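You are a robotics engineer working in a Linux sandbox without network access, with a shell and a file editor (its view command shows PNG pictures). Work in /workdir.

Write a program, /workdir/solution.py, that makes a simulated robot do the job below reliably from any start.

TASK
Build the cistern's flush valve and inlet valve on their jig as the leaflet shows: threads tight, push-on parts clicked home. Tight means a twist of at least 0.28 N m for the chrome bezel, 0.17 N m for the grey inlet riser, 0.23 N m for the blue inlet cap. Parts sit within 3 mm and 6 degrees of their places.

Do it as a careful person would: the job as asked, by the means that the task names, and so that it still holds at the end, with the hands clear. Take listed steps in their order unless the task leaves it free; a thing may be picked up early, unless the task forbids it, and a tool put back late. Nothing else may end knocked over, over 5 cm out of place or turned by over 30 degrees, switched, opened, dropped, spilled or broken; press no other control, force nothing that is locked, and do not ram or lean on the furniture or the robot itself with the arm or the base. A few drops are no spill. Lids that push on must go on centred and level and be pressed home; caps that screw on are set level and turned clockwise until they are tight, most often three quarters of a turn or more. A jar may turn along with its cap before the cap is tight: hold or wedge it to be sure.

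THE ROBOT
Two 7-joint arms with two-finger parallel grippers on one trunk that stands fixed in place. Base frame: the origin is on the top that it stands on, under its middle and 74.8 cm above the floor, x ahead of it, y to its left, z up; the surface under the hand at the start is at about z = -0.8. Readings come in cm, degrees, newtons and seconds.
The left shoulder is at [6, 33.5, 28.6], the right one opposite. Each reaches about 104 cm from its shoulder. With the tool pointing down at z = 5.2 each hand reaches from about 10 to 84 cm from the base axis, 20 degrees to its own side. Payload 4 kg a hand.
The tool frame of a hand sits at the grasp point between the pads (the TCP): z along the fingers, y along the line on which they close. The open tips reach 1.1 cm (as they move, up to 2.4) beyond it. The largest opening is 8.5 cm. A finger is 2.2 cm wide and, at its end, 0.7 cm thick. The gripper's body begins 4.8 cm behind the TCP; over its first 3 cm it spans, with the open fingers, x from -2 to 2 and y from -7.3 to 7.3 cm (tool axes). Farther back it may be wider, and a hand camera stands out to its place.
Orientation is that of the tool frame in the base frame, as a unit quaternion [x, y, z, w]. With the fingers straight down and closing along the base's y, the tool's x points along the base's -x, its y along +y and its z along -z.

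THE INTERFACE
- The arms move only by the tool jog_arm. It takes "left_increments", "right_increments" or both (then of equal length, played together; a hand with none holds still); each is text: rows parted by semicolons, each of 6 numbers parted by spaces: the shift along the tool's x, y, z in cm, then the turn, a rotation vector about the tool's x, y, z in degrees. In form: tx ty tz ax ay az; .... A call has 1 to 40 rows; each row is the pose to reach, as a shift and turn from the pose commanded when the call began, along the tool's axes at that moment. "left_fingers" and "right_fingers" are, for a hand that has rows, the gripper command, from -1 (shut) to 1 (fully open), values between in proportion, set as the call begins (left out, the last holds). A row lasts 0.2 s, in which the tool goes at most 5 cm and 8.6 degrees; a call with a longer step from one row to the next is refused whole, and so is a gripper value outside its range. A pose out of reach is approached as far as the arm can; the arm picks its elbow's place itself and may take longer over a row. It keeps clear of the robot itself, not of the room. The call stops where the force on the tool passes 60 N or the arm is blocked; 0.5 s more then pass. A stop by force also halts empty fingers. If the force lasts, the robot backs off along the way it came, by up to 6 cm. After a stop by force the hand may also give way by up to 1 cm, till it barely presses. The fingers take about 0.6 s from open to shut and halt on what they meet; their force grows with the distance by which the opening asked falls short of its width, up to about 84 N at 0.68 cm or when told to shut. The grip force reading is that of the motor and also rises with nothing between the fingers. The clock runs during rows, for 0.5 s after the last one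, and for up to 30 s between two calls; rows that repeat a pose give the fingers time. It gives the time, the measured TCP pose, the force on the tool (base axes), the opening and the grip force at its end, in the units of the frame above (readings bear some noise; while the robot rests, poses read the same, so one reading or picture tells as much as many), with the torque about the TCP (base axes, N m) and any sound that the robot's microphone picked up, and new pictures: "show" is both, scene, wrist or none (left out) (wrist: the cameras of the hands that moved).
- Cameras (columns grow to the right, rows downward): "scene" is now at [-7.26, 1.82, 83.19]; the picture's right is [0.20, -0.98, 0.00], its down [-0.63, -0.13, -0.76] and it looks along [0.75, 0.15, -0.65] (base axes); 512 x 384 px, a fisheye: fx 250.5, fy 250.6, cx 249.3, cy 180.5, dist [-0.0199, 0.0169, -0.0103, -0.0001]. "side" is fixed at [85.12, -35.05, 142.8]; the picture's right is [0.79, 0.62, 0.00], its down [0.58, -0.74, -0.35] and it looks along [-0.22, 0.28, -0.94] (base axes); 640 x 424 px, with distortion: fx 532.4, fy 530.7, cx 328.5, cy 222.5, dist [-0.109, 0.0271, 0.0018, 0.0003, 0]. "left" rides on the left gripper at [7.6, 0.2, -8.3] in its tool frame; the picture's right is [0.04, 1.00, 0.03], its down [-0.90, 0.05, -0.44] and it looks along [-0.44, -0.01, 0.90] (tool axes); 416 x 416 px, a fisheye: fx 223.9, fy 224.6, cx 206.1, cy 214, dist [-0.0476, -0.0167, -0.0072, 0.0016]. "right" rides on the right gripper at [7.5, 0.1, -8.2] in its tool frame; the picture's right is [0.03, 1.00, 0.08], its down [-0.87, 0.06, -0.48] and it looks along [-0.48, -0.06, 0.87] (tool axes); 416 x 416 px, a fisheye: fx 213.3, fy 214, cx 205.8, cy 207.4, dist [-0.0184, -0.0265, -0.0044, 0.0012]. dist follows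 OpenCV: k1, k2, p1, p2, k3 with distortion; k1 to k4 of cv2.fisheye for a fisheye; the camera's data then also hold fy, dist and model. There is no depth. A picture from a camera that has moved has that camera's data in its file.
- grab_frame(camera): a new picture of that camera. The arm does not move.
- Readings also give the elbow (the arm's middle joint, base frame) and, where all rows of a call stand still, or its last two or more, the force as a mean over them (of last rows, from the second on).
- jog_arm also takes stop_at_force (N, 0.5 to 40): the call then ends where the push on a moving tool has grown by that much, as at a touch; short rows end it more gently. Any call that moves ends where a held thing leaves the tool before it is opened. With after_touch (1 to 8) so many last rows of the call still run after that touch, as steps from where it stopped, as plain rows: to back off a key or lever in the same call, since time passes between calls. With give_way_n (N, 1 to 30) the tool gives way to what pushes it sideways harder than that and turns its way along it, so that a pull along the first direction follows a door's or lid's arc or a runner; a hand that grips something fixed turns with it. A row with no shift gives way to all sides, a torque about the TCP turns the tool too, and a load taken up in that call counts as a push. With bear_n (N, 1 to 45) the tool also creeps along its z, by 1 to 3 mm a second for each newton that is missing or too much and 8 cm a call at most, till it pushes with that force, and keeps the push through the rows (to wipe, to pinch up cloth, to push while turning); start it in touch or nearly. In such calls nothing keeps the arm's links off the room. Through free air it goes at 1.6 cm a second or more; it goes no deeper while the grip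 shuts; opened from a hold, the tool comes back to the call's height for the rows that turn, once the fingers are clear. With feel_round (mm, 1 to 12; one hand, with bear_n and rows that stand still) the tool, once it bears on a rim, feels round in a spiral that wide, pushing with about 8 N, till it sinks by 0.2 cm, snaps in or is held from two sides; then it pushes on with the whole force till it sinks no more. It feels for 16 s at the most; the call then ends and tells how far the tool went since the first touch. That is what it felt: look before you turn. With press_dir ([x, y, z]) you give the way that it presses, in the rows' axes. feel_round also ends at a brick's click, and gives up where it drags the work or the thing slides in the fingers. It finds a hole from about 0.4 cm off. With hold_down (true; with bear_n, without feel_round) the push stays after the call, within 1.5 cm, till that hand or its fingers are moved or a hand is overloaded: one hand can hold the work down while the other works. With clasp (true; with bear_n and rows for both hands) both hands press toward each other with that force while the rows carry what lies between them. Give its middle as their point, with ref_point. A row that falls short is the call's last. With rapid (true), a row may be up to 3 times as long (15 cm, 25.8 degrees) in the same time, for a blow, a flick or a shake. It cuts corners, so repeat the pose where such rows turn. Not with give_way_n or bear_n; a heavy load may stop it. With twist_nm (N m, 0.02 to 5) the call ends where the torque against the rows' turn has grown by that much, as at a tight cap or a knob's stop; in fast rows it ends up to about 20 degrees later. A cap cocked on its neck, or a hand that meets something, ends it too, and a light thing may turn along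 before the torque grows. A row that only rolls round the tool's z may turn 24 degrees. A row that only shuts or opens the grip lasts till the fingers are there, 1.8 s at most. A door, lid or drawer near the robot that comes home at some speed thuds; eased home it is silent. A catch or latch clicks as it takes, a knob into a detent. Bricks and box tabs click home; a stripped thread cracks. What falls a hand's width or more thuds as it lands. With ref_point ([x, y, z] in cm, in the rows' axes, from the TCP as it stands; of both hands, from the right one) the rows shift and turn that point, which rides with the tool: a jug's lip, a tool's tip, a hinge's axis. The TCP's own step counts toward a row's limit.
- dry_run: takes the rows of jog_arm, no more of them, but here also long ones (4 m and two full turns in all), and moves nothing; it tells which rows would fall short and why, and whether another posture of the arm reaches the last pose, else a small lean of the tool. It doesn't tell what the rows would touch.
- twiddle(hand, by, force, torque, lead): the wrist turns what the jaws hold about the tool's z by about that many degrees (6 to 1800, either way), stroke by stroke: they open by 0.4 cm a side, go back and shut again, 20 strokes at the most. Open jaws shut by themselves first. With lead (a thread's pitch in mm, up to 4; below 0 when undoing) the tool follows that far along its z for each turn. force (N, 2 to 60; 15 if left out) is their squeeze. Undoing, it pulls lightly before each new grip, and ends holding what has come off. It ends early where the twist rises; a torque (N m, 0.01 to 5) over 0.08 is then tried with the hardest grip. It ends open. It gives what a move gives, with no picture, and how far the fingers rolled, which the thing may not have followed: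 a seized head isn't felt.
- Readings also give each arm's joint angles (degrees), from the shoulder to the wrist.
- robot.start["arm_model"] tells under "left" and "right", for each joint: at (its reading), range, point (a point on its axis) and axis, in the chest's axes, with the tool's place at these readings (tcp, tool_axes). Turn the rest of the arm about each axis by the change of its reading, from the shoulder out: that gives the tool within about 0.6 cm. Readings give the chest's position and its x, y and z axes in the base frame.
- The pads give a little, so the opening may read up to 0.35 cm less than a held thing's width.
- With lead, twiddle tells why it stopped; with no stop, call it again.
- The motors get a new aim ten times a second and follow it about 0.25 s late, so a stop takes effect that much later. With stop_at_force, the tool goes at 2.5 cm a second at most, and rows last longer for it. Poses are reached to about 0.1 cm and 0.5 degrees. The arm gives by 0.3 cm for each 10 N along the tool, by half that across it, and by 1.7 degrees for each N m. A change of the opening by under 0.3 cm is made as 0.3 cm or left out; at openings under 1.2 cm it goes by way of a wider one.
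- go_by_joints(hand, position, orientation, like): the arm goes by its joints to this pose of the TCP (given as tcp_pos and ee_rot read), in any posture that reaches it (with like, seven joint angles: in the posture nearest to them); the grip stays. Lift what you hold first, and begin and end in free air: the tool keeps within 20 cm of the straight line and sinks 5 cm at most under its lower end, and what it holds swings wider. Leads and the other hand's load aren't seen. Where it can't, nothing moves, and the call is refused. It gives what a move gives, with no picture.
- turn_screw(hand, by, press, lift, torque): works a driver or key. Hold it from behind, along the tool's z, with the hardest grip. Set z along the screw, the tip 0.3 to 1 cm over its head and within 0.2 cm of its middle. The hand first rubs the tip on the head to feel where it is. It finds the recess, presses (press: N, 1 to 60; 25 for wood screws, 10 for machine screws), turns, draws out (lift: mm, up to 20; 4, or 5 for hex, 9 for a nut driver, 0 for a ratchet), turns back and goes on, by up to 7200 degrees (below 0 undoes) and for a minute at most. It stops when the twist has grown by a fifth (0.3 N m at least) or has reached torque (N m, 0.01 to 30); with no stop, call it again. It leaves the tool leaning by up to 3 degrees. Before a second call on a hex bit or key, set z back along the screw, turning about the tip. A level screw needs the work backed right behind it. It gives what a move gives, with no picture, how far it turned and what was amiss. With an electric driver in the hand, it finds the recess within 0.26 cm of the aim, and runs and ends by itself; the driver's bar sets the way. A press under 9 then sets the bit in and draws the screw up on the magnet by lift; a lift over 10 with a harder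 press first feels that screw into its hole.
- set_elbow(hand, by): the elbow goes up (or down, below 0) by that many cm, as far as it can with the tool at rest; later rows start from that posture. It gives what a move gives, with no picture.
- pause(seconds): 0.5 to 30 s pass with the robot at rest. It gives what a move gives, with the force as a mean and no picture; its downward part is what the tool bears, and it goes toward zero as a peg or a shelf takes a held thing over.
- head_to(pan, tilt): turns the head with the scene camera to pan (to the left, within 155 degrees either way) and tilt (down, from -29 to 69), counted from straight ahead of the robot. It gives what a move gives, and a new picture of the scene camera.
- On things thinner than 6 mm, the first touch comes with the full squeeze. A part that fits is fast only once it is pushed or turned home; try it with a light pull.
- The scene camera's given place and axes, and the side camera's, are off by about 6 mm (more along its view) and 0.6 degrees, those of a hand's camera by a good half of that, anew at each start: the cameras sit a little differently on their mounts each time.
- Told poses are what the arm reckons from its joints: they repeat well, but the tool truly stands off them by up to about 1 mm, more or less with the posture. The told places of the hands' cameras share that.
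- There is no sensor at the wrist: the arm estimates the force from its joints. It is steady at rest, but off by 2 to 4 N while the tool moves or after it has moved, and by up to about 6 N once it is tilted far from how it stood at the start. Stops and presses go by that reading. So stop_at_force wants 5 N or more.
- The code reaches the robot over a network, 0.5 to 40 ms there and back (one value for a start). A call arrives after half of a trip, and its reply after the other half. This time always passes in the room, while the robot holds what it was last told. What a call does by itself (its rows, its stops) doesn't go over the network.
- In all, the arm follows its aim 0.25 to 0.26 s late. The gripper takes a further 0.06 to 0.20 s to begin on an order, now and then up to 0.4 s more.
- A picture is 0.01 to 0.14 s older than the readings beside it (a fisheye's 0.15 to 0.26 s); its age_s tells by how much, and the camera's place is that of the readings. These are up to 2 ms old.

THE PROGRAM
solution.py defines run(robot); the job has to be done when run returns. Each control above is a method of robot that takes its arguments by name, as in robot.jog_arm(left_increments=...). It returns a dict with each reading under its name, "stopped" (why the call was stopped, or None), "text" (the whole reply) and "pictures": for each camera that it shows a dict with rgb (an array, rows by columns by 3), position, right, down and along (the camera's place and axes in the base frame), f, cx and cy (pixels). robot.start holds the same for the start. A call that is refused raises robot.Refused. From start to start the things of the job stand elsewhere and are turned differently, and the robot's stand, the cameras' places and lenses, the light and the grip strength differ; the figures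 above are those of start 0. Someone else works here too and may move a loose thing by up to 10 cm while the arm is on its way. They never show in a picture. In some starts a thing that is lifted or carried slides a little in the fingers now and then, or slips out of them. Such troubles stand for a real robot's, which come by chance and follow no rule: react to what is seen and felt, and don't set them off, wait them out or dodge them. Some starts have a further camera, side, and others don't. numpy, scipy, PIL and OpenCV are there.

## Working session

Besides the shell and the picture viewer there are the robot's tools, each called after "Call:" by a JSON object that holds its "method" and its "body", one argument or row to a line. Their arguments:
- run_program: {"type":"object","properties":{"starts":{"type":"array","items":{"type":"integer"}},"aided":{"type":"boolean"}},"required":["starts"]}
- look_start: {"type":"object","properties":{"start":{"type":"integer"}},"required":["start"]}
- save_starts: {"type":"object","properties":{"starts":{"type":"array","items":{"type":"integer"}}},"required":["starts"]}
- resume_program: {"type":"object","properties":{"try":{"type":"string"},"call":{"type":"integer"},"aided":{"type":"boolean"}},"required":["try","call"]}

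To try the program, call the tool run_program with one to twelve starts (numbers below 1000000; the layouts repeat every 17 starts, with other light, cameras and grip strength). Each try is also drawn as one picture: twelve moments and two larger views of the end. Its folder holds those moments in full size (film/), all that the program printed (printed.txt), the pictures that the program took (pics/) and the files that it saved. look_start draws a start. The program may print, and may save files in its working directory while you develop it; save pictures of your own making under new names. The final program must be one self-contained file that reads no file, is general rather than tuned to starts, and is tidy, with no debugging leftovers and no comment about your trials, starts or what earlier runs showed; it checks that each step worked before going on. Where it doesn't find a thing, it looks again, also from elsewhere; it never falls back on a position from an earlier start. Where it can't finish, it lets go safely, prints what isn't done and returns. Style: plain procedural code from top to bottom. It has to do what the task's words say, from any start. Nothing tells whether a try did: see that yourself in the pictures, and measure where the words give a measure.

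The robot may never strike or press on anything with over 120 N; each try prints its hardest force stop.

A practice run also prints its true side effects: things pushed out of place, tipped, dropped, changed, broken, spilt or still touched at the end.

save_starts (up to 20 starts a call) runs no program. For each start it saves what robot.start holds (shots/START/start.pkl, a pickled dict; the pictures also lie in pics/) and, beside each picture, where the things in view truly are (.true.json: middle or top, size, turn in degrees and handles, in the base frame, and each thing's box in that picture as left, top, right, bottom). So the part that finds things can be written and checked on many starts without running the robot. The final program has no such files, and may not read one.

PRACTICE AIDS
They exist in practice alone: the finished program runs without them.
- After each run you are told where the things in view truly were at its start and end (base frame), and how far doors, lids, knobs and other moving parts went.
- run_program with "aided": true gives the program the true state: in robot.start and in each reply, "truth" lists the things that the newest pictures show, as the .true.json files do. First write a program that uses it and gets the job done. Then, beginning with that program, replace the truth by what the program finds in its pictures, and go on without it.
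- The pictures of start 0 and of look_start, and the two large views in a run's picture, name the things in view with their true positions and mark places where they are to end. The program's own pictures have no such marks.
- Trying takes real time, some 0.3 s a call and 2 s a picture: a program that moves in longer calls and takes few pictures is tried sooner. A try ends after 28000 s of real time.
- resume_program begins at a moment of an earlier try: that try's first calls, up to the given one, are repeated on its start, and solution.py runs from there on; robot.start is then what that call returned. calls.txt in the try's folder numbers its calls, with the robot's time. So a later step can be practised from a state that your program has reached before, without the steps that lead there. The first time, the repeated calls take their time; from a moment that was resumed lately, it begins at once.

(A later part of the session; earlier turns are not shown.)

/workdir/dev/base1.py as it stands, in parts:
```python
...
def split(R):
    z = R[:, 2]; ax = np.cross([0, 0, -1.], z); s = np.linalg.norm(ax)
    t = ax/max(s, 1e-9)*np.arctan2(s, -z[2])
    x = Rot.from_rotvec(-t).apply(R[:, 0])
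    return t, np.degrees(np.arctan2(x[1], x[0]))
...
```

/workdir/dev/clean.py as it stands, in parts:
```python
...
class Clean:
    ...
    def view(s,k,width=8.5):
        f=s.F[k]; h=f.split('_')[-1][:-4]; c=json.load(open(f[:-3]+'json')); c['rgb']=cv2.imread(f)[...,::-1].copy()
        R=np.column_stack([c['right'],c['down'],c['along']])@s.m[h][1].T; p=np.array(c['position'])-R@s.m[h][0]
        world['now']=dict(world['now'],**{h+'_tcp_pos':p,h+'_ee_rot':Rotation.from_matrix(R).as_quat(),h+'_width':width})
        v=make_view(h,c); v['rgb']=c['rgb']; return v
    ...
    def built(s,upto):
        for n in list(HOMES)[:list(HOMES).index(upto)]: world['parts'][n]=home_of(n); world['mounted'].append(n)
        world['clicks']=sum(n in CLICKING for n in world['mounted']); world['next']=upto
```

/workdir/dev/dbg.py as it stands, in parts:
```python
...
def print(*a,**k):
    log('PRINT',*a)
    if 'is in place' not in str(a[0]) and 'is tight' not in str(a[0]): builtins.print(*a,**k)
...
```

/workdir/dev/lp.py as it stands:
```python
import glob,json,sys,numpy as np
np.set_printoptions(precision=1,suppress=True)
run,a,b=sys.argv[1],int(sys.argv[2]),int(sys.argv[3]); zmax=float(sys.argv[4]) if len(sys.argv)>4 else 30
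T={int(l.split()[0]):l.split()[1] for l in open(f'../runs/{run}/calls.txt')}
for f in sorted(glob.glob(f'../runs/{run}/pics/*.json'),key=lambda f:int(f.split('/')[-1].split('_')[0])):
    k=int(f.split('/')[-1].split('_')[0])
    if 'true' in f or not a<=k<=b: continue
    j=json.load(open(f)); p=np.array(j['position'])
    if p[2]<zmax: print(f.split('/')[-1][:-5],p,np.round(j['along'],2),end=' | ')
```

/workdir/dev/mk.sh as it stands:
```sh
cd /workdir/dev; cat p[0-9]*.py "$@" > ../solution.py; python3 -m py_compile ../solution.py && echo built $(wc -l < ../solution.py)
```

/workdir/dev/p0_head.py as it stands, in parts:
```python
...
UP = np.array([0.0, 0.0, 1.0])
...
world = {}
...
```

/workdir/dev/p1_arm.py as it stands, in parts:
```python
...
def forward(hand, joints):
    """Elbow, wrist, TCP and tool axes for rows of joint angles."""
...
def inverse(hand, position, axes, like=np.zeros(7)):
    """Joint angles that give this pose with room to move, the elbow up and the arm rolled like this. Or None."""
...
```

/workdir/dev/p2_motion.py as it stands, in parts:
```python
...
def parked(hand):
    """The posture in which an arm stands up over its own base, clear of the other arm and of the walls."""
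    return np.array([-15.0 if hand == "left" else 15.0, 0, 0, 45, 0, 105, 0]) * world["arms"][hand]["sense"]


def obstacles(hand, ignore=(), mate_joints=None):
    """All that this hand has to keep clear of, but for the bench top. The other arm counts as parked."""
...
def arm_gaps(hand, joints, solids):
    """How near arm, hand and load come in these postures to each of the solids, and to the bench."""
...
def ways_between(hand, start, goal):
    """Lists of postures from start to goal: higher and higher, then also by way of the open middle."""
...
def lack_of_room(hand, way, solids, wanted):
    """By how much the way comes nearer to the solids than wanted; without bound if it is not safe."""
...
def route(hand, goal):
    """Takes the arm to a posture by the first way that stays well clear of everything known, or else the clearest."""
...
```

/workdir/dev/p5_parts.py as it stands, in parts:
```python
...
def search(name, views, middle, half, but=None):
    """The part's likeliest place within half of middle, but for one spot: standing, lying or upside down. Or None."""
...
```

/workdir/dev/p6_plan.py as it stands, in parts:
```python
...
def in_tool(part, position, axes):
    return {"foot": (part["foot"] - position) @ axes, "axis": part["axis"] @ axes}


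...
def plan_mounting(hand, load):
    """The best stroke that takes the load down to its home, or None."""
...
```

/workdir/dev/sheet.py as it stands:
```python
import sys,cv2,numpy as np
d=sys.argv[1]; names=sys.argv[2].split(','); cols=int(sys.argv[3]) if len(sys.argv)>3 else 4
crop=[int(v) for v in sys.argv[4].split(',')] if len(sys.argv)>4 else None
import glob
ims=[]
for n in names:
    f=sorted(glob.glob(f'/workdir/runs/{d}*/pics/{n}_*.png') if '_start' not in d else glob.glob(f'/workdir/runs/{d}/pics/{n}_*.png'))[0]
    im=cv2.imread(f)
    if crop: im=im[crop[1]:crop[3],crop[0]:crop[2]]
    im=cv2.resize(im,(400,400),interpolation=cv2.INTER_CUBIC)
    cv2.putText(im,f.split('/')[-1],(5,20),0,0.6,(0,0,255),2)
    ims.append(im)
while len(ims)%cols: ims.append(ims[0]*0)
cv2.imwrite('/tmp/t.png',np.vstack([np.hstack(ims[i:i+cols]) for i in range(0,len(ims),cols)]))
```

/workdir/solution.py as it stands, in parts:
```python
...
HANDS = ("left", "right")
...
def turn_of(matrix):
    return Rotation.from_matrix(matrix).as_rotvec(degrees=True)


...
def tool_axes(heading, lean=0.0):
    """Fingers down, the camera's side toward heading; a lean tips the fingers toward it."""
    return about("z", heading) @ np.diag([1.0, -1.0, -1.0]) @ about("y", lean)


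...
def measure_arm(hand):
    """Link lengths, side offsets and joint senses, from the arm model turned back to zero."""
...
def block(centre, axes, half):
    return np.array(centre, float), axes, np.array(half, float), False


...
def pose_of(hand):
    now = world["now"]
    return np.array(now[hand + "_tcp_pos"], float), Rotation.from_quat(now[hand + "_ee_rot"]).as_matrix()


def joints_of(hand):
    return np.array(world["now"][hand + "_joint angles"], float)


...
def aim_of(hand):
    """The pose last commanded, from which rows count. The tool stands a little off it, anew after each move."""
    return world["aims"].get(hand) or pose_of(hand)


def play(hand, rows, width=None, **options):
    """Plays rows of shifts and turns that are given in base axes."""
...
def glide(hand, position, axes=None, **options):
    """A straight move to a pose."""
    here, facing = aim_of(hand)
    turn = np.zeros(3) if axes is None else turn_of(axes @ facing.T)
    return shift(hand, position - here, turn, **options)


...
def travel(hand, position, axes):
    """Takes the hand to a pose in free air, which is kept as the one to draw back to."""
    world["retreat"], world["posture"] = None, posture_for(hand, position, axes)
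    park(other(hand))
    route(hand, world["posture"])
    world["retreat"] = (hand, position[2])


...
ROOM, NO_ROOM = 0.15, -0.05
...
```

View /tmp/t.png

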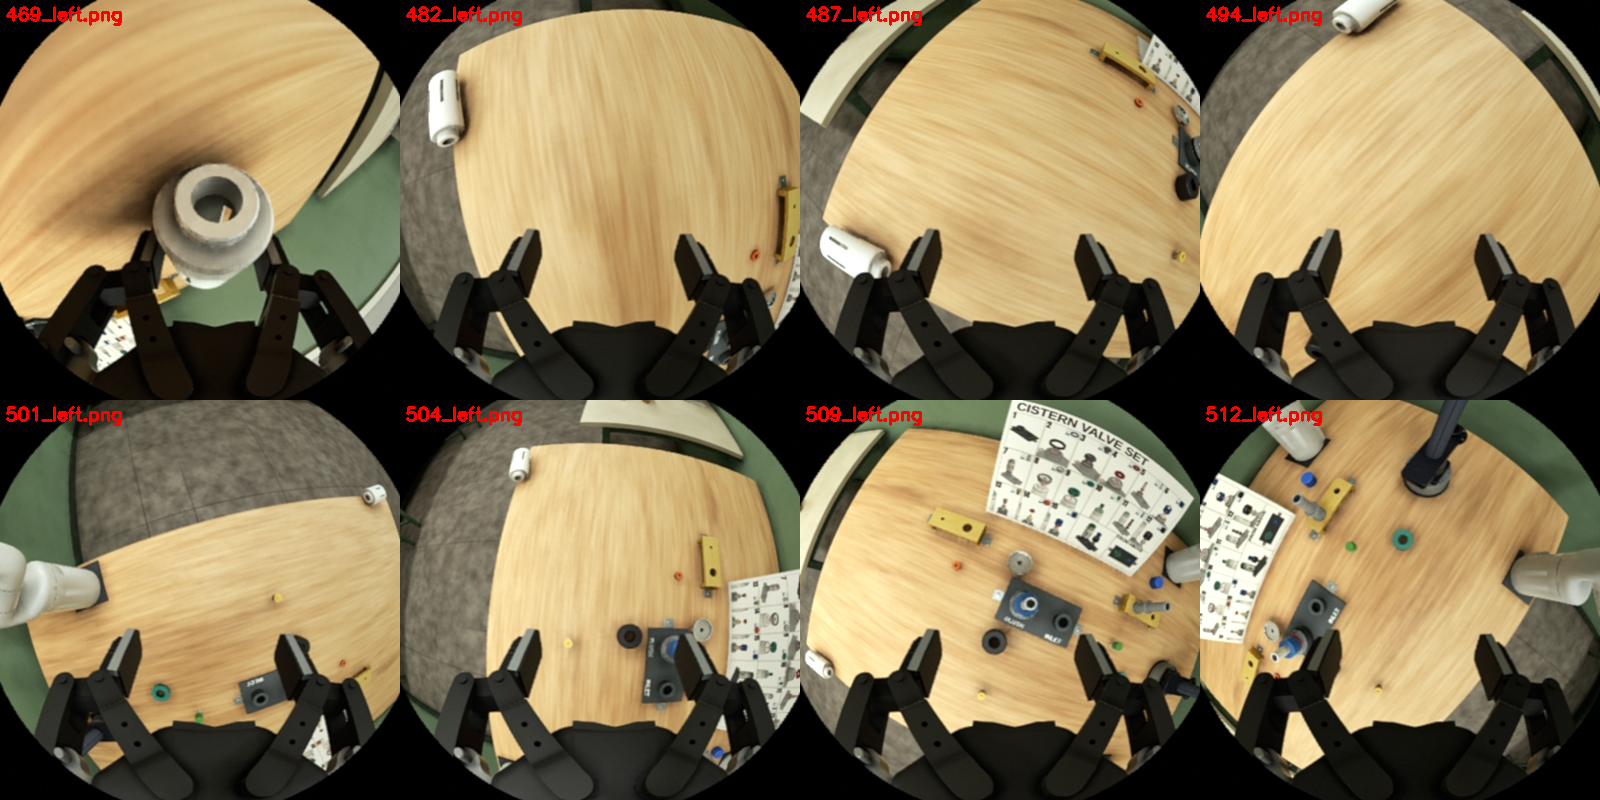

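```bash
cd /workdir/dev; python3 lp.py 070_start1081 150 760 24; echo; cat dbg.py | head -60; ls ../runs/*/log.txt | wc -l
```

```text
150_right [36.9 14.7 13. ] [-0.2 -0.4 -0.9] | 190_right [30.3 15.4 20.1] [-0.3 -0.2 -0.9] | 195_right [30.3 15.5 13.1] [-0.3 -0.2 -0.9] | 200_right [58.2 -3.9 18.9] [-0.4  0.  -0.9] | 227_right [58.1 -4.  19. ] [-0.4  0.  -0.9] | 232_right [58.1 -4.  19.3] [-0.4  0.  -0.9] | 252_right [ 81.4 -27.3  14.1] [-0.4  0.2 -0.9] | 262_right [ 81.3 -27.1  10.5] [-0.4  0.2 -0.9] | 268_right [57.3 -0.1 17.9] [-0.4 -0.2 -0.9] | 281_right [57.1 -0.2 20.4] [-0.4 -0.2 -0.9] | 286_right [51.1  4.1 19.4] [-0.  -0.4 -0.9] | 288_right [51.1  4.1 19.4] [-0.  -0.4 -0.9] | 293_right [78.  -2.6 23.8] [-0.2  0.  -1. ] | 298_right [78.  -2.5 16.3] [-0.2  0.  -1. ] | 304_right [27.8 12.6 18.4] [-0.2  0.  -1. ] | 313_right [26.1 19.9 23.7] [-0.2 -0.4 -0.9] | 318_right [26.1 19.9 16.3] [-0.2 -0.4 -0.9] | 322_right [56.3  1.5 23.7] [-0.3 -0.3 -0.9] | 352_left [81.2 -3.  21.4] [ 0.3 -0.3 -0.9] | 357_left [81.2 -3.  14. ] [ 0.3 -0.3 -0.9] | 366_left [20.3  1.8  9. ] [ 0.3  0.9 -0.4] | 377_right [94.5 -6.2 19.9] [ 0.3  0.1 -0.9] | 383_right [94.3 -6.3 13.6] [ 0.3  0.1 -0.9] | 391_right [19.3  0.6 15.6] [-0.3 -0.  -0.9] | 406_right [24.2  4.5 18.9] [-0.3 -0.2 -0.9] | 411_right [24.1  4.3 12.6] [-0.3 -0.2 -0.9] | 456_right [57.4 -0.2 23.4] [-0.4 -0.2 -0.9] | 473_right [26.  20.  16.6] [-0.2 -0.4 -0.9] | 510_right [29.1 17.6 16.5] [-0.3 -0.3 -0.9] | 546_right [21.4 21.  16.6] [ 0.  -0.4 -0.9] | 695_left [ 14.8 -25.1  23.7] [ 0.4 -0.1 -0.9] | 
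import pickle, sys, time
N=[0]
def look(h, tag=None):
    tag = tag or sys._getframe(1).f_code.co_name.replace('_','')+'-'+str(world.get('handled',''))
    wait()
    r = world['robot'].grab_frame(camera=h)
    c = dict(r['pictures'][h]); c['hand'] = h; c['tag'] = tag; c['truth'] = r.get('truth')
    c['read'] = {k: v for k, v in world['now'].items() if k not in ('pictures', 'text', 'truth')}
    c['world'] = {k: v for k, v in world.items() if k not in ('robot', 'now', 'views')}
    pickle.dump(c, open('v%03d_%s.pkl' % (N[0], tag), 'wb')); N[0] += 1
    v=make_view(h,c); v['truth']={t['name']:t for t in (c['truth'] or [])}
    return v
snap=look
FULL={'gasket':'black base gasket','seat':'grey valve seat','seal':'red flush seal','tube':'white overflow tube','float':'blue float','tower':'white valve tower','bezel':'chrome bezel','ring':'teal ring button','button':'green centre button','riser':'grey inlet riser','cup':'black float cup','filter':'yellow inlet filter','diaphragm':'orange diaphragm','cap':'blue inlet cap'}
np.set_printoptions(precision=2,suppress=True,linewidth=170)
def tail(r): return [l for l in r['text'].split('\n') if not l.startswith(('left','right','chest','head ','clock'))]
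LOG=open('log.txt','w',buffering=1)
def log(*a): builtins.print(*a,file=LOG)
LIMIT=[3200]
_note=note
def note(r):
    world['now']=r
    fr=[]; f=sys._getframe(1)
    while f and len(fr)<5:
        fr.append(f.f_code.co_name); 
        if 'hand' in f.f_locals and len(fr)<4: world['lasthand']=f.f_locals['hand']
        f=f.f_back
    h=world.get('lasthand','left'); p,R=pose_of(h); L=world['held'].get(h)
    s=''
    if L and 'put_in' in fr+[f.f_code.co_name if f else '']: s='d%s'%np.round(p+R@L['foot']-home_of(L['name'])['foot'],2)
    log('   %s t%.0f %s'%('<'.join(n for n in fr if n not in('play','shift','run','<module>','w'))[:26],r['clock'],h[0]),p,s,'F',force_on(h),'Tz%.2f'%r[h+'_ft_torque'][2],'w',opening(h),r[h+'_gripper_force'],'e%s'%np.round((p-aim_of(h)[0])*100).astype(int),'STOP' if 'as much as was asked' in (r['stopped'] or '') else (r['stopped'] or '').split('hand): ')[-1][:110],('HEARD '+str(r['heard'])) if r.get('heard') else '')
    if r['clock']>LIMIT[0]: raise RuntimeError('dev time limit')
    if r.get('heard'): world.setdefault('sounds',[]).append(r['heard'])
    return _note(r)
def tr(v,name,part=None):
    t=v['truth'].get(FULL[name])
    if t: log('  TRUTH',name,t['centre'],'tilt',t.get('tilt'),'yaw',t.get('yaw'),t.get('foot_top_z',t.get('top_z')),'h%.2f'%((t['centre'][2]-length(name)/2-world['bench'])/world['scale']), ('err %s'%(part['foot']+part['axis']*length(name)/2-t['centre'])) if part else '')
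_sight=sight
def sight(name,views):
    e=world['parts'][name]; p=_sight(name,views); log(' sight',name,p['foot']-e['foot'],p['axis'],'score %.2f'%p['score']); tr(views[0],name,p); return p
_sight_load=sight_load
def sight_load(hand,view,**k):
    L=world['held'][hand]; f,a=L['foot'].copy(),L['axis'].copy(); s=_sight_load(hand,view,**k)
    log(' load',L['name'],L['foot'],'moved',L['foot']-f,(L['axis']-a)*57,'score %.2f'%s); tr(view,L['name'],held_part(hand)); return s
import builtins
def print(*a,**k):
    log('PRINT',*a)
    if 'is in place' not in str(a[0]) and 'is tight' not in str(a[0]): builtins.print(*a,**k)
_sight_home=sight_home
def sight_home(name,view,screens):
    h=_sight_home(name,view,screens); log(' home',name,h['foot']-home_of(name)['foot'],'score %.2f'%h['score']); return h
_at_home=at_home
def at_home(name,views,above):
    h=_at_home(name,views,above); log(' at_home',name,*([h['foot']-home_of(name)['foot'],h['axis']*57,'score %.2f'%h['score']] if h else ['NO'])); views and tr(views[0],name,h); return h
_fasten=fasten
def fasten(name):
    _fasten(name); h=world['lasthand']
    log('DONE',name,world.get('sounds'),'t%.0f'%world['now']['clock']); world['sounds']=[]
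141
```

View /workdir/runs/070_start1081/film.png

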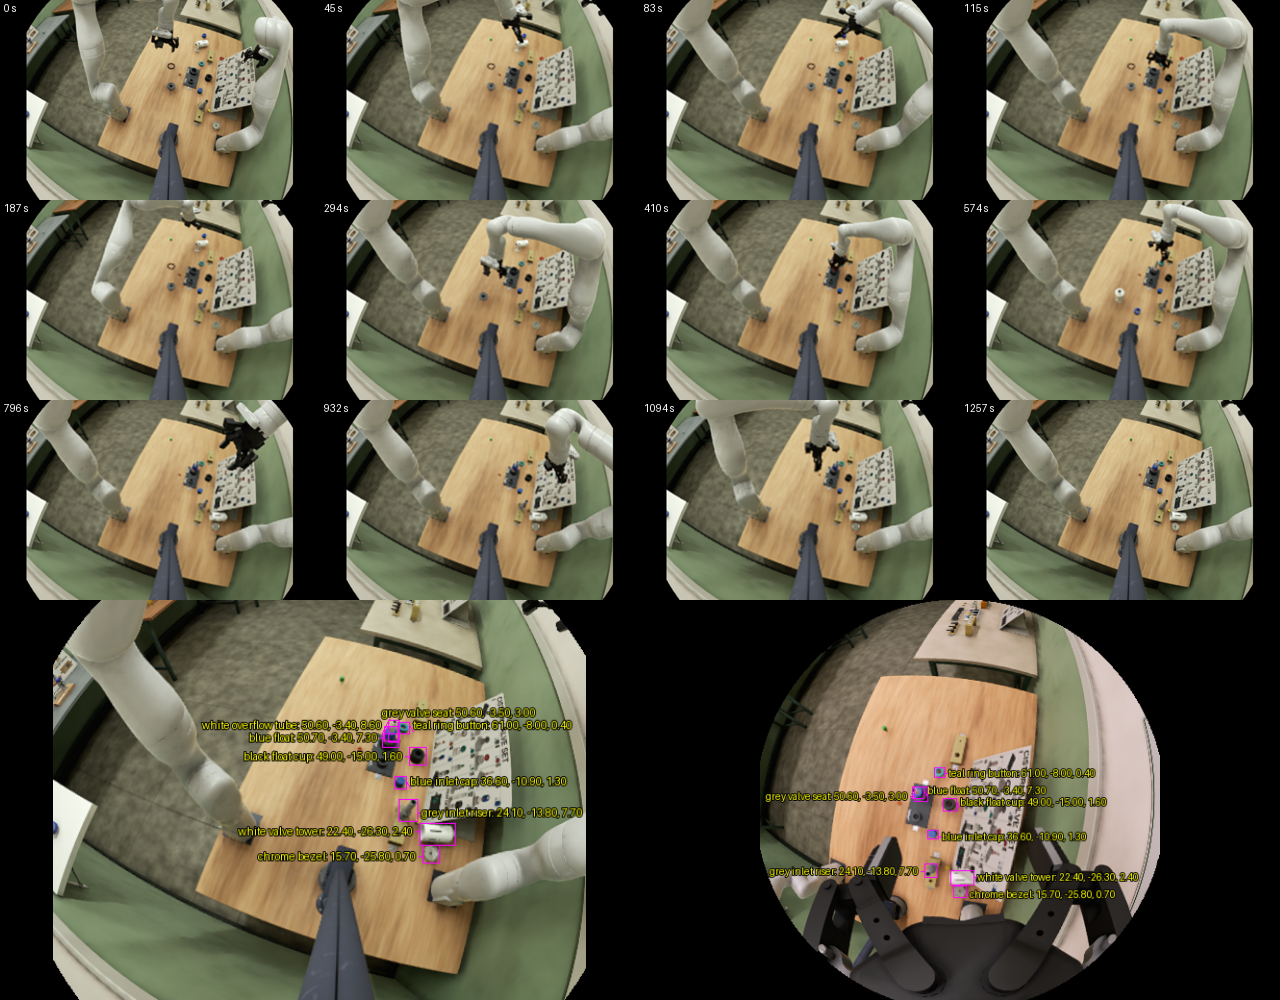

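```bash
cd /workdir/dev; python3 lp.py 070_start1081 456 600 80; echo; sed -n 466,556p ../runs/070_start1081/calls.txt | awk '{printf "%s %s %s;",$1,$2,substr($4,1,3)}'; python3 sheet.py 070_start1081 $(ls ../runs/070_start1081/pics/*.png | sed 's/.*\///;s/_.*//' | sort -n | awk '$1>=466 && $1<=590' | head -20 | paste -sd,) 5
```

```text
456_right [57.4 -0.2 23.4] [-0.4 -0.2 -0.9] | 461_right [51.1  4.2 27.8] [-0.  -0.4 -0.9] | 464_right [51.1  4.2 27.8] [-0.  -0.4 -0.9] | 468_right [26.1 19.9 24. ] [-0.2 -0.4 -0.9] | 473_right [26.  20.  16.6] [-0.2 -0.4 -0.9] | 483_right [28.3  7.7 24.2] [-0.3  0.3 -0.9] | 489_right [23.  11.7 25.3] [-0.1 -0.1 -1. ] | 494_right [15.3 13.6 24.2] [ 0.4 -0.  -0.9] | 498_right [47.2  3.4 27.8] [ 0.2 -0.4 -0.9] | 500_right [47.2  3.4 27.8] [ 0.2 -0.4 -0.9] | 504_right [29.1 17.7 24. ] [-0.3 -0.2 -0.9] | 510_right [29.1 17.6 16.5] [-0.3 -0.3 -0.9] | 520_right [30.3 10.9 24.1] [-0.4  0.1 -0.9] | 525_right [23.8 11.9 25.3] [-0.  -0.1 -1. ] | 530_right [16.  10.3 24.1] [ 0.4  0.2 -0.9] | 535_right [47.2  3.4 27.8] [ 0.2 -0.4 -0.9] | 537_right [47.2  3.4 27.8] [ 0.2 -0.4 -0.9] | 541_right [21.4 20.9 24. ] [ 0.  -0.4 -0.9] | 546_right [21.4 21.  16.6] [ 0.  -0.4 -0.9] | 560_right [18.4 -1.8 25.3] [-0.  -0.1 -1. ] | 566_left [33.8 23.  44.5] [-0.   0.1 -1. ] | 570_left [51.6  9.9 44.9] [ 0.2 -0.  -1. ] | 574_left [50.5 -2.5 44.7] [ 0.1 -0.1 -1. ] | 579_left [21.9  8.6 44.1] [ 0.1 -0.  -1. ] | 584_right [ 33.5 -23.1  44.8] [ 0.  0. -1.] | 587_right [ 51.5 -10.2  45.2] [ 0.1  0.1 -1. ] | 590_right [50.7  2.3 45.1] [-0.   0.1 -1. ] | 593_right [22.  -8.4 44.5] [ 0.1 -0.1 -1. ] | 
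466 708.5 gra;467 709.8 jog;468 711.1 jog;469 711.8 jog;470 712.5 jog;471 713.5 jog;472 714.2 jog;473 715.5 jog;474 718.9 go_;475 719.9 pau;476 719.9 gra;477 721.5 go_;478 728.8 go_;479 730.3 go_;480 731.3 pau;481 731.4 gra;482 733.0 go_;483 738.0 go_;484 739.4 go_;485 740.4 pau;486 740.4 gra;487 743.6 jog;488 746.9 go_;489 747.9 pau;490 747.9 gra;491 749.0 pau;492 749.0 gra;493 750.8 jog;494 754.4 go_;495 755.4 pau;496 755.4 gra;497 756.6 jog;498 759.3 jog;499 760.6 jog;500 761.6 pau;501 761.6 gra;502 763.2 jog;503 765.6 go_;504 767.8 go_;505 768.9 jog;506 769.6 jog;507 770.5 jog;508 771.8 jog;509 796.2 go_;510 798.4 go_;511 800.6 go_;512 801.9 go_;513 802.9 pau;514 802.9 gra;515 806.8 go_;516 809.9 go_;517 813.4 go_;518 816.9 go_;519 817.9 pau;520 817.9 gra;521 819.3 go_;522 824.2 go_;523 825.2 pau;524 825.2 gra;525 826.5 go_;526 832.4 go_;527 833.4 pau;528 833.4 gra;529 834.8 go_;530 838.6 go_;531 839.6 pau;532 839.6 gra;533 847.1 go_;534 850.6 go_;535 854.1 go_;536 855.1 pau;537 855.1 gra;538 860.0 go_;539 861.0 pau;540 861.0 gra;541 866.9 go_;542 867.9 pau;543 867.9 gra;544 871.7 go_;545 872.7 pau;546 872.7 gra;547 882.7 jog;548 883.6 jog;549 891.1 go_;550 894.6 go_;551 898.1 go_;552 899.1 pau;553 899.1 gra;554 904.0 go_;555 905.0 pau;556 905.0 gra;
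```

View /tmp/t.png

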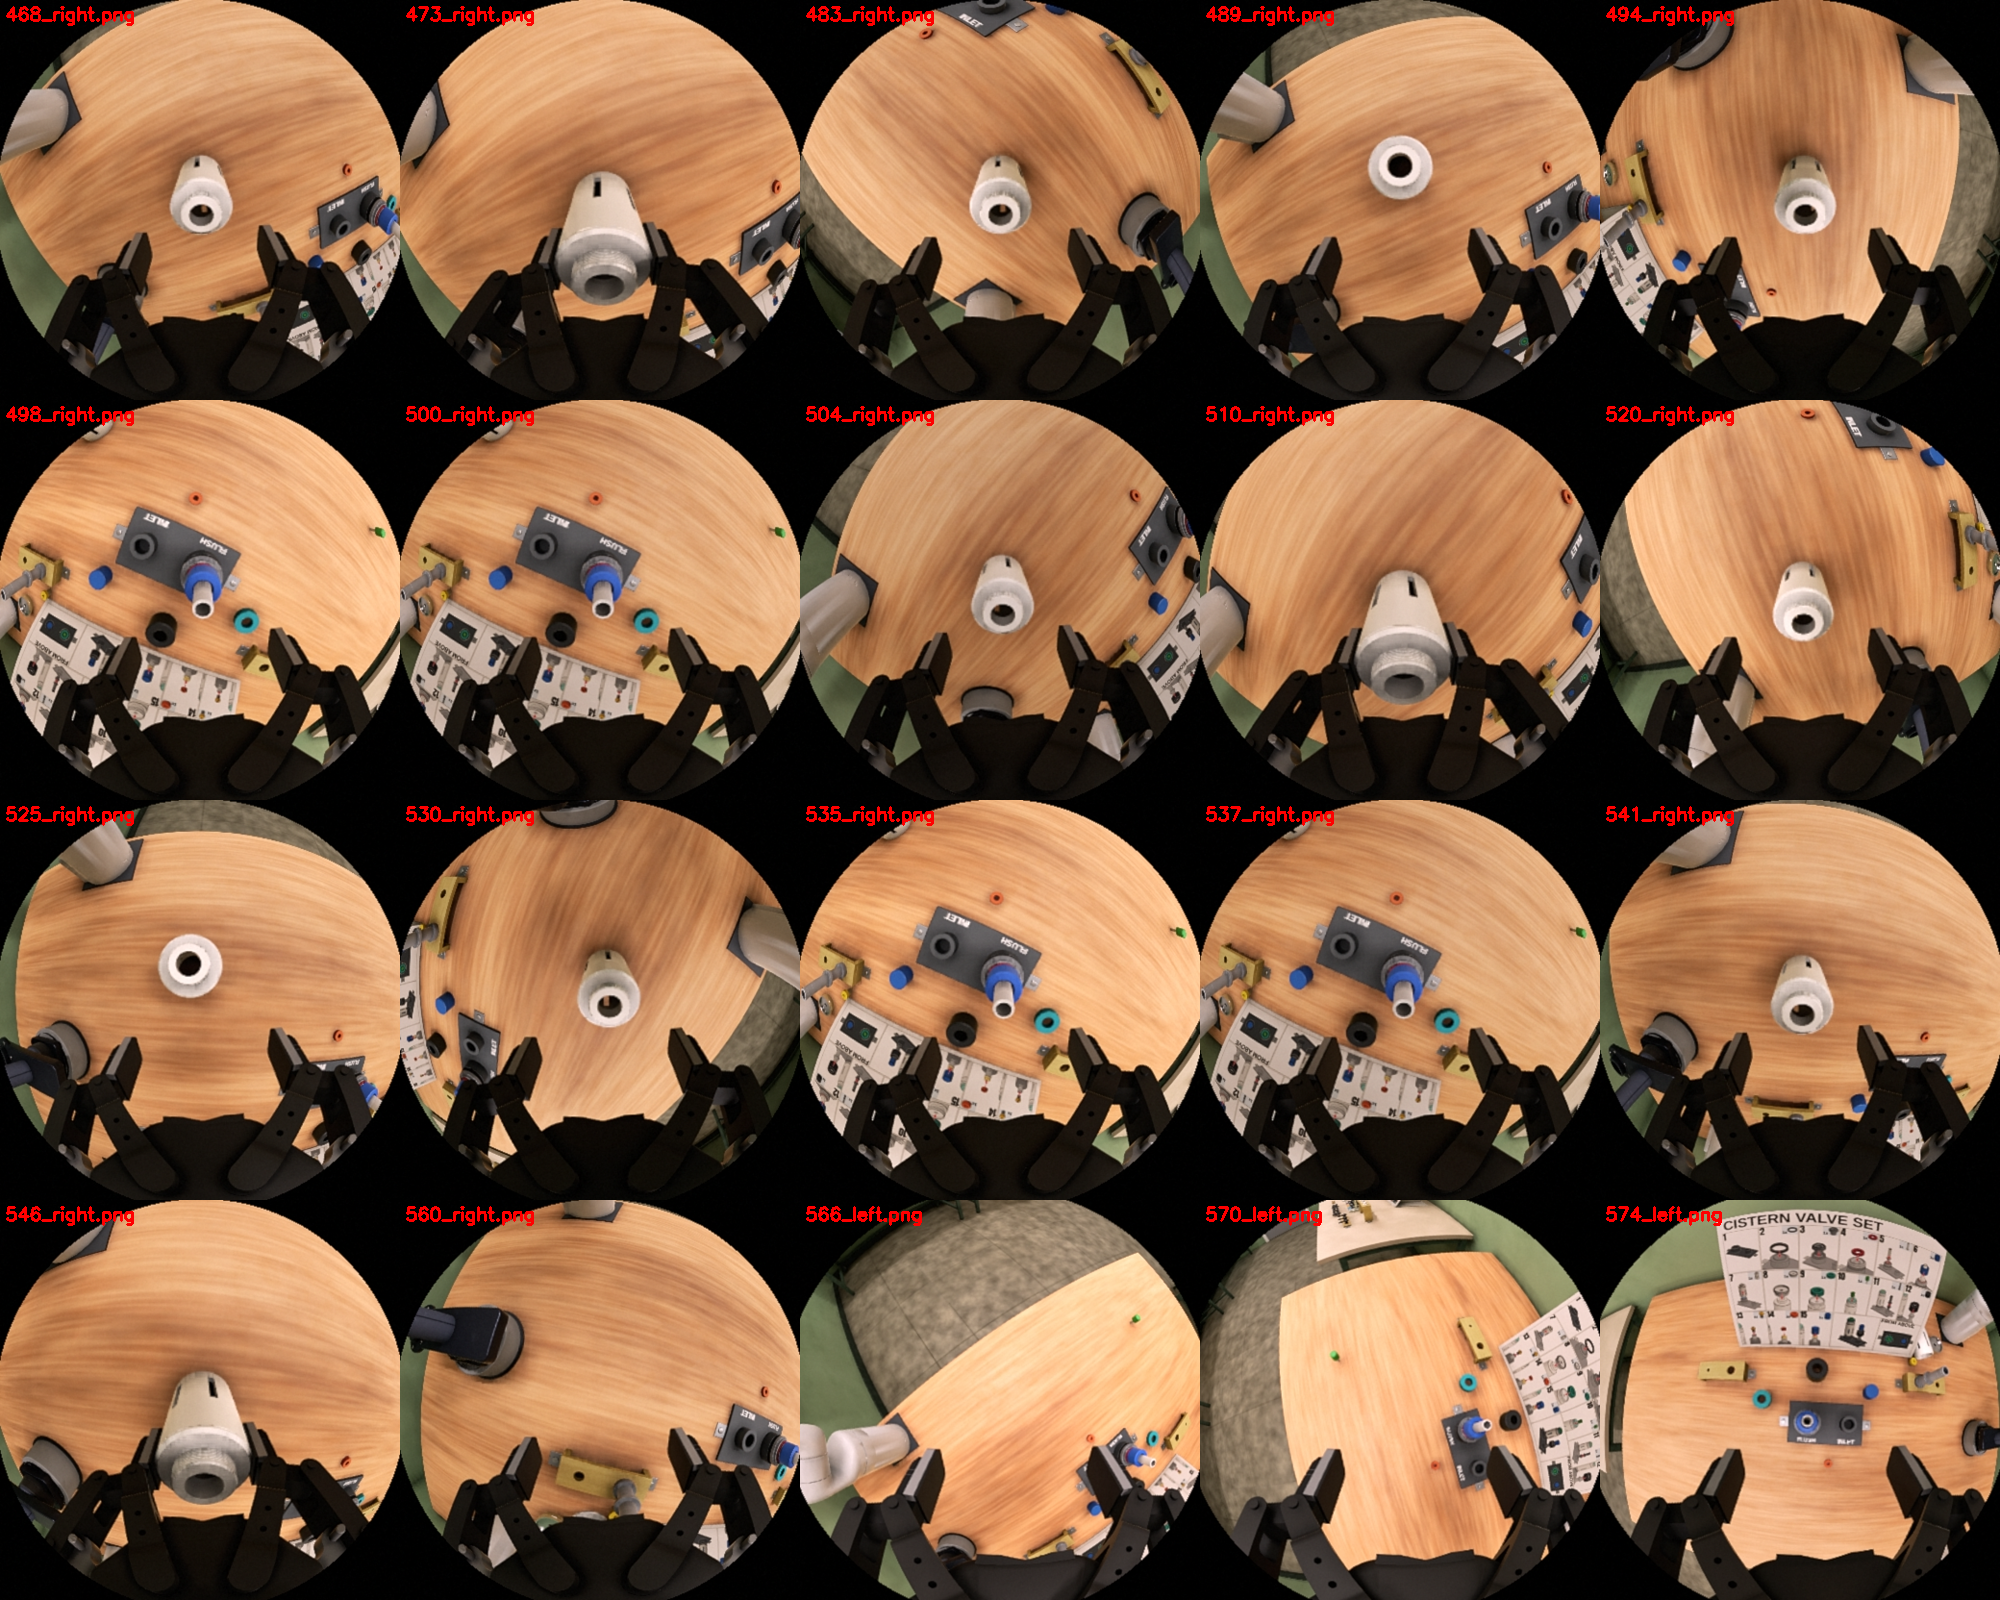

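```bash
cd /workdir/dev; export OMP_NUM_THREADS=1 OPENBLAS_NUM_THREADS=1; cat > t_x2.py <<'E'
exec(open('/workdir/dev/clean.py').read())
C=Clean('070_start1081'); C.built('tower'); name='tower'; hand='right'
for n,p in world['parts'].items(): print(n,p['foot'],p['axis'])
v=C.view(546,5.6); world['parts']['tower']={'foot':np.r_[v['tcp'][:2],world['bench']],'axis':UP}
load=dict(in_tool(world['parts'].pop('tower'),v['tcp'],v['tool']),name='tower',width=5.6); world['held']={hand:load}
q=inverse(hand,v['tcp']+7.5*UP,v['tool']); world['now']=dict(world['now'],**{'right_joint angles':q,'left_joint angles':parked('left')})
for k in (468,504): w=C.view(k); world['shunned'].append(inverse(hand,w['tcp'],w['tool']))
world['now']['right_width']=5.6
down=plan_mounting(hand,load); goal=inverse(hand,down['position']+down['rise']*UP,down['axes']); print(q,goal)
def go_joints(h,b): print('  ->',forward(h,b)[2][0],b)
print(forward(hand,q)[2]); route(hand,goal)
solids=obstacles(hand); wanted = np.minimum(2.5, arm_gaps(hand, [q, goal], solids) - 0.25)
for way in ways_between(hand,q,goal): print(lack_of_room(hand,way,solids,wanted),[None if w is None else forward(hand,w)[2][0] for w in way])
w=C.view(560); print(w['tcp'],w['tool'])
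E
time python3 t_x2.py
```

```text
seal [50.56 -3.44  4.52] [0. 0. 1.]
ring [60.99 -7.99 -0.29] [0. 0. 1.]
float [50.56 -3.44  5.5 ] [0. 0. 1.]
cap [ 36.61 -10.9   -0.29] [0. 0. 1.]
button [76.07 20.86 -0.28] [0. 0. 1.]
cup [ 49.04 -14.94  -0.26] [0. 0. 1.]
seat [50.56 -3.44  0.95] [0. 0. 1.]
tube [50.56 -3.44  3.73] [0. 0. 1.]
tower [85.42 -8.78  2.43] [-0.61  0.79  0.  ]
riser [ 24.01 -13.88   1.62] [0. 0. 1.]
diaphragm [45.38  5.53 -0.28] [0. 0. 1.]
filter [ 24.7  -19.31  -0.29] [0. 0. 1.]
gasket [50.56 -3.44  2.89] [0. 0. 1.]
bezel [ 16.64 -26.09  -0.29] [0. 0. 1.]
[70.71 32.86  0.   90.61  0.06 56.28 29.02] [33.54 33.47  0.   72.93  0.13 73.36 11.42]
[[22.17 13.44 15.64]]
  -> [17.24 -0.72 50.  ] [ 70.68   6.05   0.    64.4    0.05 109.3   29.11]
  -> [ 38.06 -11.73  50.  ] [ 33.53  12.37   0.    56.63   0.14 110.77  11.52]
  -> [50.56 -3.44 23.85] [33.54 33.47  0.   72.93  0.13 73.36 11.42]
1.1994385606263267 [array([22.17, 13.44, 15.64]), array([22.17, 13.44, 15.64]), array([50.56, -3.44, 23.85]), array([50.56, -3.44, 23.85])]
1.1994385606263267 [array([22.17, 13.44, 15.64]), array([22.17, 13.44, 15.64]), array([50.56, -3.44, 23.85]), array([50.56, -3.44, 23.85])]
0.9476382089938846 [array([22.17, 13.44, 15.64]), array([22.17, 13.44, 18.  ]), array([50.56, -3.44, 23.85]), array([50.56, -3.44, 23.85])]
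0.19813290750212542 [array([22.17, 13.44, 15.64]), array([22.17, 13.44, 24.  ]), array([50.56, -3.44, 24.  ]), array([50.56, -3.44, 23.85])]
0.1864922267585536 [array([22.17, 13.44, 15.64]), array([22.17, 13.44, 30.  ]), array([50.56, -3.44, 30.  ]), array([50.56, -3.44, 23.85])]
1.409781892136924 [array([22.17, 13.44, 15.64]), array([22.17, 13.44, 36.  ]), array([50.56, -3.44, 36.  ]), array([50.56, -3.44, 23.85])]
inf [array([22.17, 13.44, 15.64]), array([22.17, 13.44, 42.  ]), array([50.56, -3.44, 42.  ]), array([50.56, -3.44, 23.85])]
-0.25 [array([22.17, 13.44, 15.64]), array([17.24, -0.72, 50.  ]), array([ 38.06, -11.73,  50.  ]), array([50.56, -3.44, 23.85])]
-0.19580626864292316 [array([22.17, 13.44, 15.64]), array([22.17, 13.44, 15.64]), array([42.,  0., 40.]), array([50.56, -3.44, 23.85]), array([50.56, -3.44, 23.85])]
-0.19580626864292316 [array([22.17, 13.44, 15.64]), array([22.17, 13.44, 15.64]), array([42.,  0., 40.]), array([50.56, -3.44, 23.85]), array([50.56, -3.44, 23.85])]
-0.09968921474782366 [array([22.17, 13.44, 15.64]), array([22.17, 13.44, 18.  ]), array([42.,  0., 40.]), array([50.56, -3.44, 23.85]), array([50.56, -3.44, 23.85])]
0.002673171386653017 [array([22.17, 13.44, 15.64]), array([22.17, 13.44, 24.  ]), array([42.,  0., 40.]), array([50.56, -3.44, 24.  ]), array([50.56, -3.44, 23.85])]
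-0.09545747384338288 [array([22.17, 13.44, 15.64]), array([22.17, 13.44, 30.  ]), array([42.,  0., 40.]), array([50.56, -3.44, 30.  ]), array([50.56, -3.44, 23.85])]
0.07704498289716621 [array([22.17, 13.44, 15.64]), array([22.17, 13.44, 36.  ]), array([42.,  0., 40.]), array([50.56, -3.44, 36.  ]), array([50.56, -3.44, 23.85])]
0.5871795349536226 [array([22.17, 13.44, 15.64]), array([22.17, 13.44, 42.  ]), array([42.,  0., 40.]), array([50.56, -3.44, 42.  ]), array([50.56, -3.44, 23.85])]
-0.25 [array([22.17, 13.44, 15.64]), array([17.24, -0.72, 50.  ]), array([42.,  0., 40.]), array([ 38.06, -11.73,  50.  ]), array([50.56, -3.44, 23.85])]
-0.17322516288303058 [array([22.17, 13.44, 15.64]), array([22.17, 13.44, 15.64]), array([32., -8., 28.]), array([50.56, -3.44, 23.85]), array([50.56, -3.44, 23.85])]
-0.17322516288303058 [array([22.17, 13.44, 15.64]), array([22.17, 13.44, 15.64]), array([32., -8., 28.]), array([50.56, -3.44, 23.85]), array([50.56, -3.44, 23.85])]
-0.17322516288303058 [array([22.17, 13.44, 15.64]), array([22.17, 13.44, 18.  ]), array([32., -8., 28.]), array([50.56, -3.44, 23.85]), array([50.56, -3.44, 23.85])]
-0.25 [array([22.17, 13.44, 15.64]), array([22.17, 13.44, 24.  ]), array([32., -8., 28.]), array([50.56, -3.44, 24.  ]), array([50.56, -3.44, 23.85])]
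-0.25 [array([22.17, 13.44, 15.64]), array([22.17, 13.44, 30.  ]), array([32., -8., 28.]), array([50.56, -3.44, 30.  ]), array([50.56, -3.44, 23.85])]
-0.25 [array([22.17, 13.44, 15.64]), array([22.17, 13.44, 36.  ]), array([32., -8., 28.]), array([50.56, -3.44, 36.  ]), array([50.56, -3.44, 23.85])]
-0.25 [array([22.17, 13.44, 15.64]), array([22.17, 13.44, 42.  ]), array([32., -8., 28.]), array([50.56, -3.44, 42.  ]), array([50.56, -3.44, 23.85])]
-0.25 [array([22.17, 13.44, 15.64]), array([17.24, -0.72, 50.  ]), array([32., -8., 28.]), array([ 38.06, -11.73,  50.  ]), array([50.56, -3.44, 23.85])]
[19.23 -5.88 14.76] [[-0.31  0.94 -0.11]
 [ 0.88  0.33  0.33]
 [ 0.35  0.   -0.94]]
real	1m16.153s
user	1m14.466s
sys	0m0.849s
```

```bash
cd /workdir/dev; cat > t_x3.py <<'E'
import glob,re,numpy as np
np.set_printoptions(precision=0,suppress=True)
def pos(l):
    m=re.search(r' t(\d+) [lr] \[([^\]]*)\]',l); return m and (float(m[1]),np.array(m[2].split(),float))
R=[]
for f in sorted(glob.glob('../runs/*/log.txt')):
    L=open(f).read().split('\n')
    for i,l in enumerate(L):
        m=re.match(r'PRINT At the \w+: the (\w+) slipped',l)
        if not m: continue
        n=m[1]; a=pos(L[i-1]); 
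        if not a: continue
        b=None
        for j in range(i,len(L)):
            if L[j].startswith(' sight '+n):
                b=pos(L[j-1]); ax=L[j].split('[')[2].split(']')[0].split()[2]; break
        R.append((a[1][2],f.split('/')[2],n,L[i-1].split()[0][:14],a[1],None if not b else round(float(np.linalg.norm((b[1]-a[1])[:2]))),b and ax))
for r in sorted(R,key=lambda r:r[0]): print(*r[1:])
E
python3 t_x3.py
```

```text
030_start4 bezel go_joints<rout [60.  6.  7.] 2 0.17
039_start187 button go_joints<rout [38.  4.  7.] 5 0.
044_start1016 bezel go_joints<rout [70. -4.  7.] 8 1.
053_start1034 float go_joints<rout [ 12. -13.   8.] 1 1.
033_start194 filter pick<build_in< [27. -8. 10.] 0 1.
060_start1055 tower go_joints<rout [35. 36. 10.] 4 0.
060_start1055 tower go_joints<rout [36. 27. 10.] 20 0.
029_start14 button go_joints<rout [21. -8. 11.] None None
053_start1030 button trace<go_joint [66.  3. 11.] 4 0.
032_start185 filter go_joints<rout [45. 11. 11.] None None
060_start1052 filter go_joints<rout [39.  2. 11.] 5 0.21
044_start1021 seat go_joints<rout [44. 19. 11.] 9 -1.
056_start1044 seat go_joints<rout [45. -3. 11.] 8 1.
053_start1027 tower go_joints<rout [28.  4. 11.] 22 0.
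040_start1012 seat go_joints<rout [28.  3. 11.] 5 0.36
044_start1025 float go_joints<rout [77.  3. 11.] 5 1.
056_start1044 seat go_joints<rout [45.  6. 11.] 9 -1.
053_start1033 float go_joints<rout [20. 11. 12.] 12 1.
032_start185 button go_joints<rout [47. 19. 12.] None None
040_start1008 tower go_joints<rout [62. 11. 13.] 5 -0.
060_start1054 tower go_joints<rout [ 27. -11.  13.] 9 0.
033_start201 tube go_joints<rout [29. -9. 15.] 12 -0.09
053_start1034 tube go_joints<rout [30. -9. 15.] 5 1.
032_start183 cap go_joints<rout [ 22. -15.  15.] 13 -1.
033_start194 cap go_joints<rout [84. 24. 18.] 40 0.
056_start1044 cap go_joints<rout [86. 28. 18.] 5 -1.
039_start187 button go_joints<rout [61. 14. 18.] 1 0.
053_start1034 riser go_joints<rout [45.  3. 18.] 13 -0.03
060_start1055 riser go_joints<rout [ 37. -17.  18.] 1 1.
040_start1013 button go_joints<rout [35.  6. 19.] 11 0.
032_start176 diaphragm creep<<genexpr [ 38. -15.  19.] None None
053_start1030 button go_joints<rout [54.  7. 19.] 3 0.
060_start1060 ring go_joints<rout [24. 21. 19.] 6 1.
040_start1013 tower go_joints<rout [22.  8. 20.] 11 0.
029_start14 button go_joints<rout [38. -0. 20.] 7 0.
033_start193 bezel go_joints<rout [ 51. -14.  20.] 5 1.
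044_start1022 tower go_joints<rout [63. 15. 21.] 13 0.
040_start1009 ring go_joints<rout [31. 11. 21.] 1 1.
040_start1010 diaphragm go_joints<rout [64.  1. 23.] None None
032_start182 ring go_joints<rout [14.  7. 23.] 3 1.
053_start1033 bezel go_joints<rout [42. -4. 24.] 6 1.
044_start1022 diaphragm go_joints<rout [37. -3. 24.] 5 1.
053_start1033 bezel go_joints<rout [47. -7. 24.] 25 1.
053_start1030 button go_joints<rout [52.  3. 24.] 23 0.
056_start1049 ring go_joints<rout [75. 19. 25.] 8 1.
060_start1060 tower go_joints<rout [15. -2. 30.] 5 1.
```

```bash
cd /workdir/dev; mkdir -p bak70; cp p*.py ../solution.py bak70/; cat > e14.py <<'E'
def run(robot):
    np.set_printoptions(precision=1,suppress=True,linewidth=170)
    world.update({"robot": robot, "now": robot.start, "aims": {}, "held": {}, "parts": {}, "mounted": [],
                  "clicks": 0, "retreat": None, "posture": np.zeros(7), "shunned": [], "next": None,
                  "room": ROOM, "bench": -0.4, "scale": 0.97, "mounts": {hand: np.zeros(6) for hand in HANDS}})
    world["arms"] = {hand: measure_arm(hand) for hand in HANDS}
    world["fixtures"] = [block([60, 0, 0], np.eye(3), [42, 70, 22])]
    for hand in HANDS:
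        glide(hand, np.r_[pose_of(hand)[0][:2], 40.0])
    h='left'; travel(h,np.array([55,15,36.]),tool_axes(0))
    q=joints_of(h)
    for j,d in ((0,1),(0,3),(0,6),(0,12),(0,24),(0,45),(3,-10),(3,-20),(5,-20),(5,-40),(6,20),(6,80)):
        go_joints(h,q); t=world['now']['clock']; p=pose_of(h)[0]; go_joints(h,q+d*np.eye(7)[j]); print(j,d,'%.2f s'%(world['now']['clock']-t),'%.1f cm'%np.linalg.norm(pose_of(h)[0]-p))
    P=[((80,15,34),100,-45),((25,5,32),-110,45),((70,20,32),0,45),((30,10,32),180,-45),((70,20,30),160,45),((30,0,33),20,-45),((50,0,34),90,0),((25,10,34),-60,0)]
    Q=[inverse(h,np.array(p,float),tool_axes(a,l)) for p,a,l in P]; Q=[x for x in Q if x is not None]
    go_joints(h,Q[0])
    for goal in Q[1:]:
        start=joints_of(h); print('from',start,'to',goal)
        pieces = int((np.abs(goal - start) / [30, 30, 30, 30, 30, 30, 100]).max()) + 1
        for joints in np.linspace(start, goal, pieces + 1)[1:]:
            t=world['now']['clock']
            _, _, spots, frames = forward(h, np.linspace(joints_of(h), joints, 21)[1:])
            here, facing = aim_of(h)
            r=play(h, np.c_[spots - here, turn_of(frames @ facing.T)], rapid=True)
            t1=r['clock']; drift=joints_of(h)-joints; mid=forward(h,joints+drift/2)[2][0]-spots[-1]
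            e=pose_of(h)[0]-spots[-1]; go_joints(h,joints)
            print('   %.1f+%.1f s'%(t1-t,world['now']['clock']-t1),'%.0f cm'%np.linalg.norm(spots[-1]-here),'drift',drift,'bulge',mid,'err',e,r['stopped'])
E
sh mk.sh e14.py
```

```text
built 2260
```

Call:
{"method": "run_program", "body": {
  "starts": [1081],
  "aided": true
}}

```text
start 1081: the simulator could not run this start; take another
```

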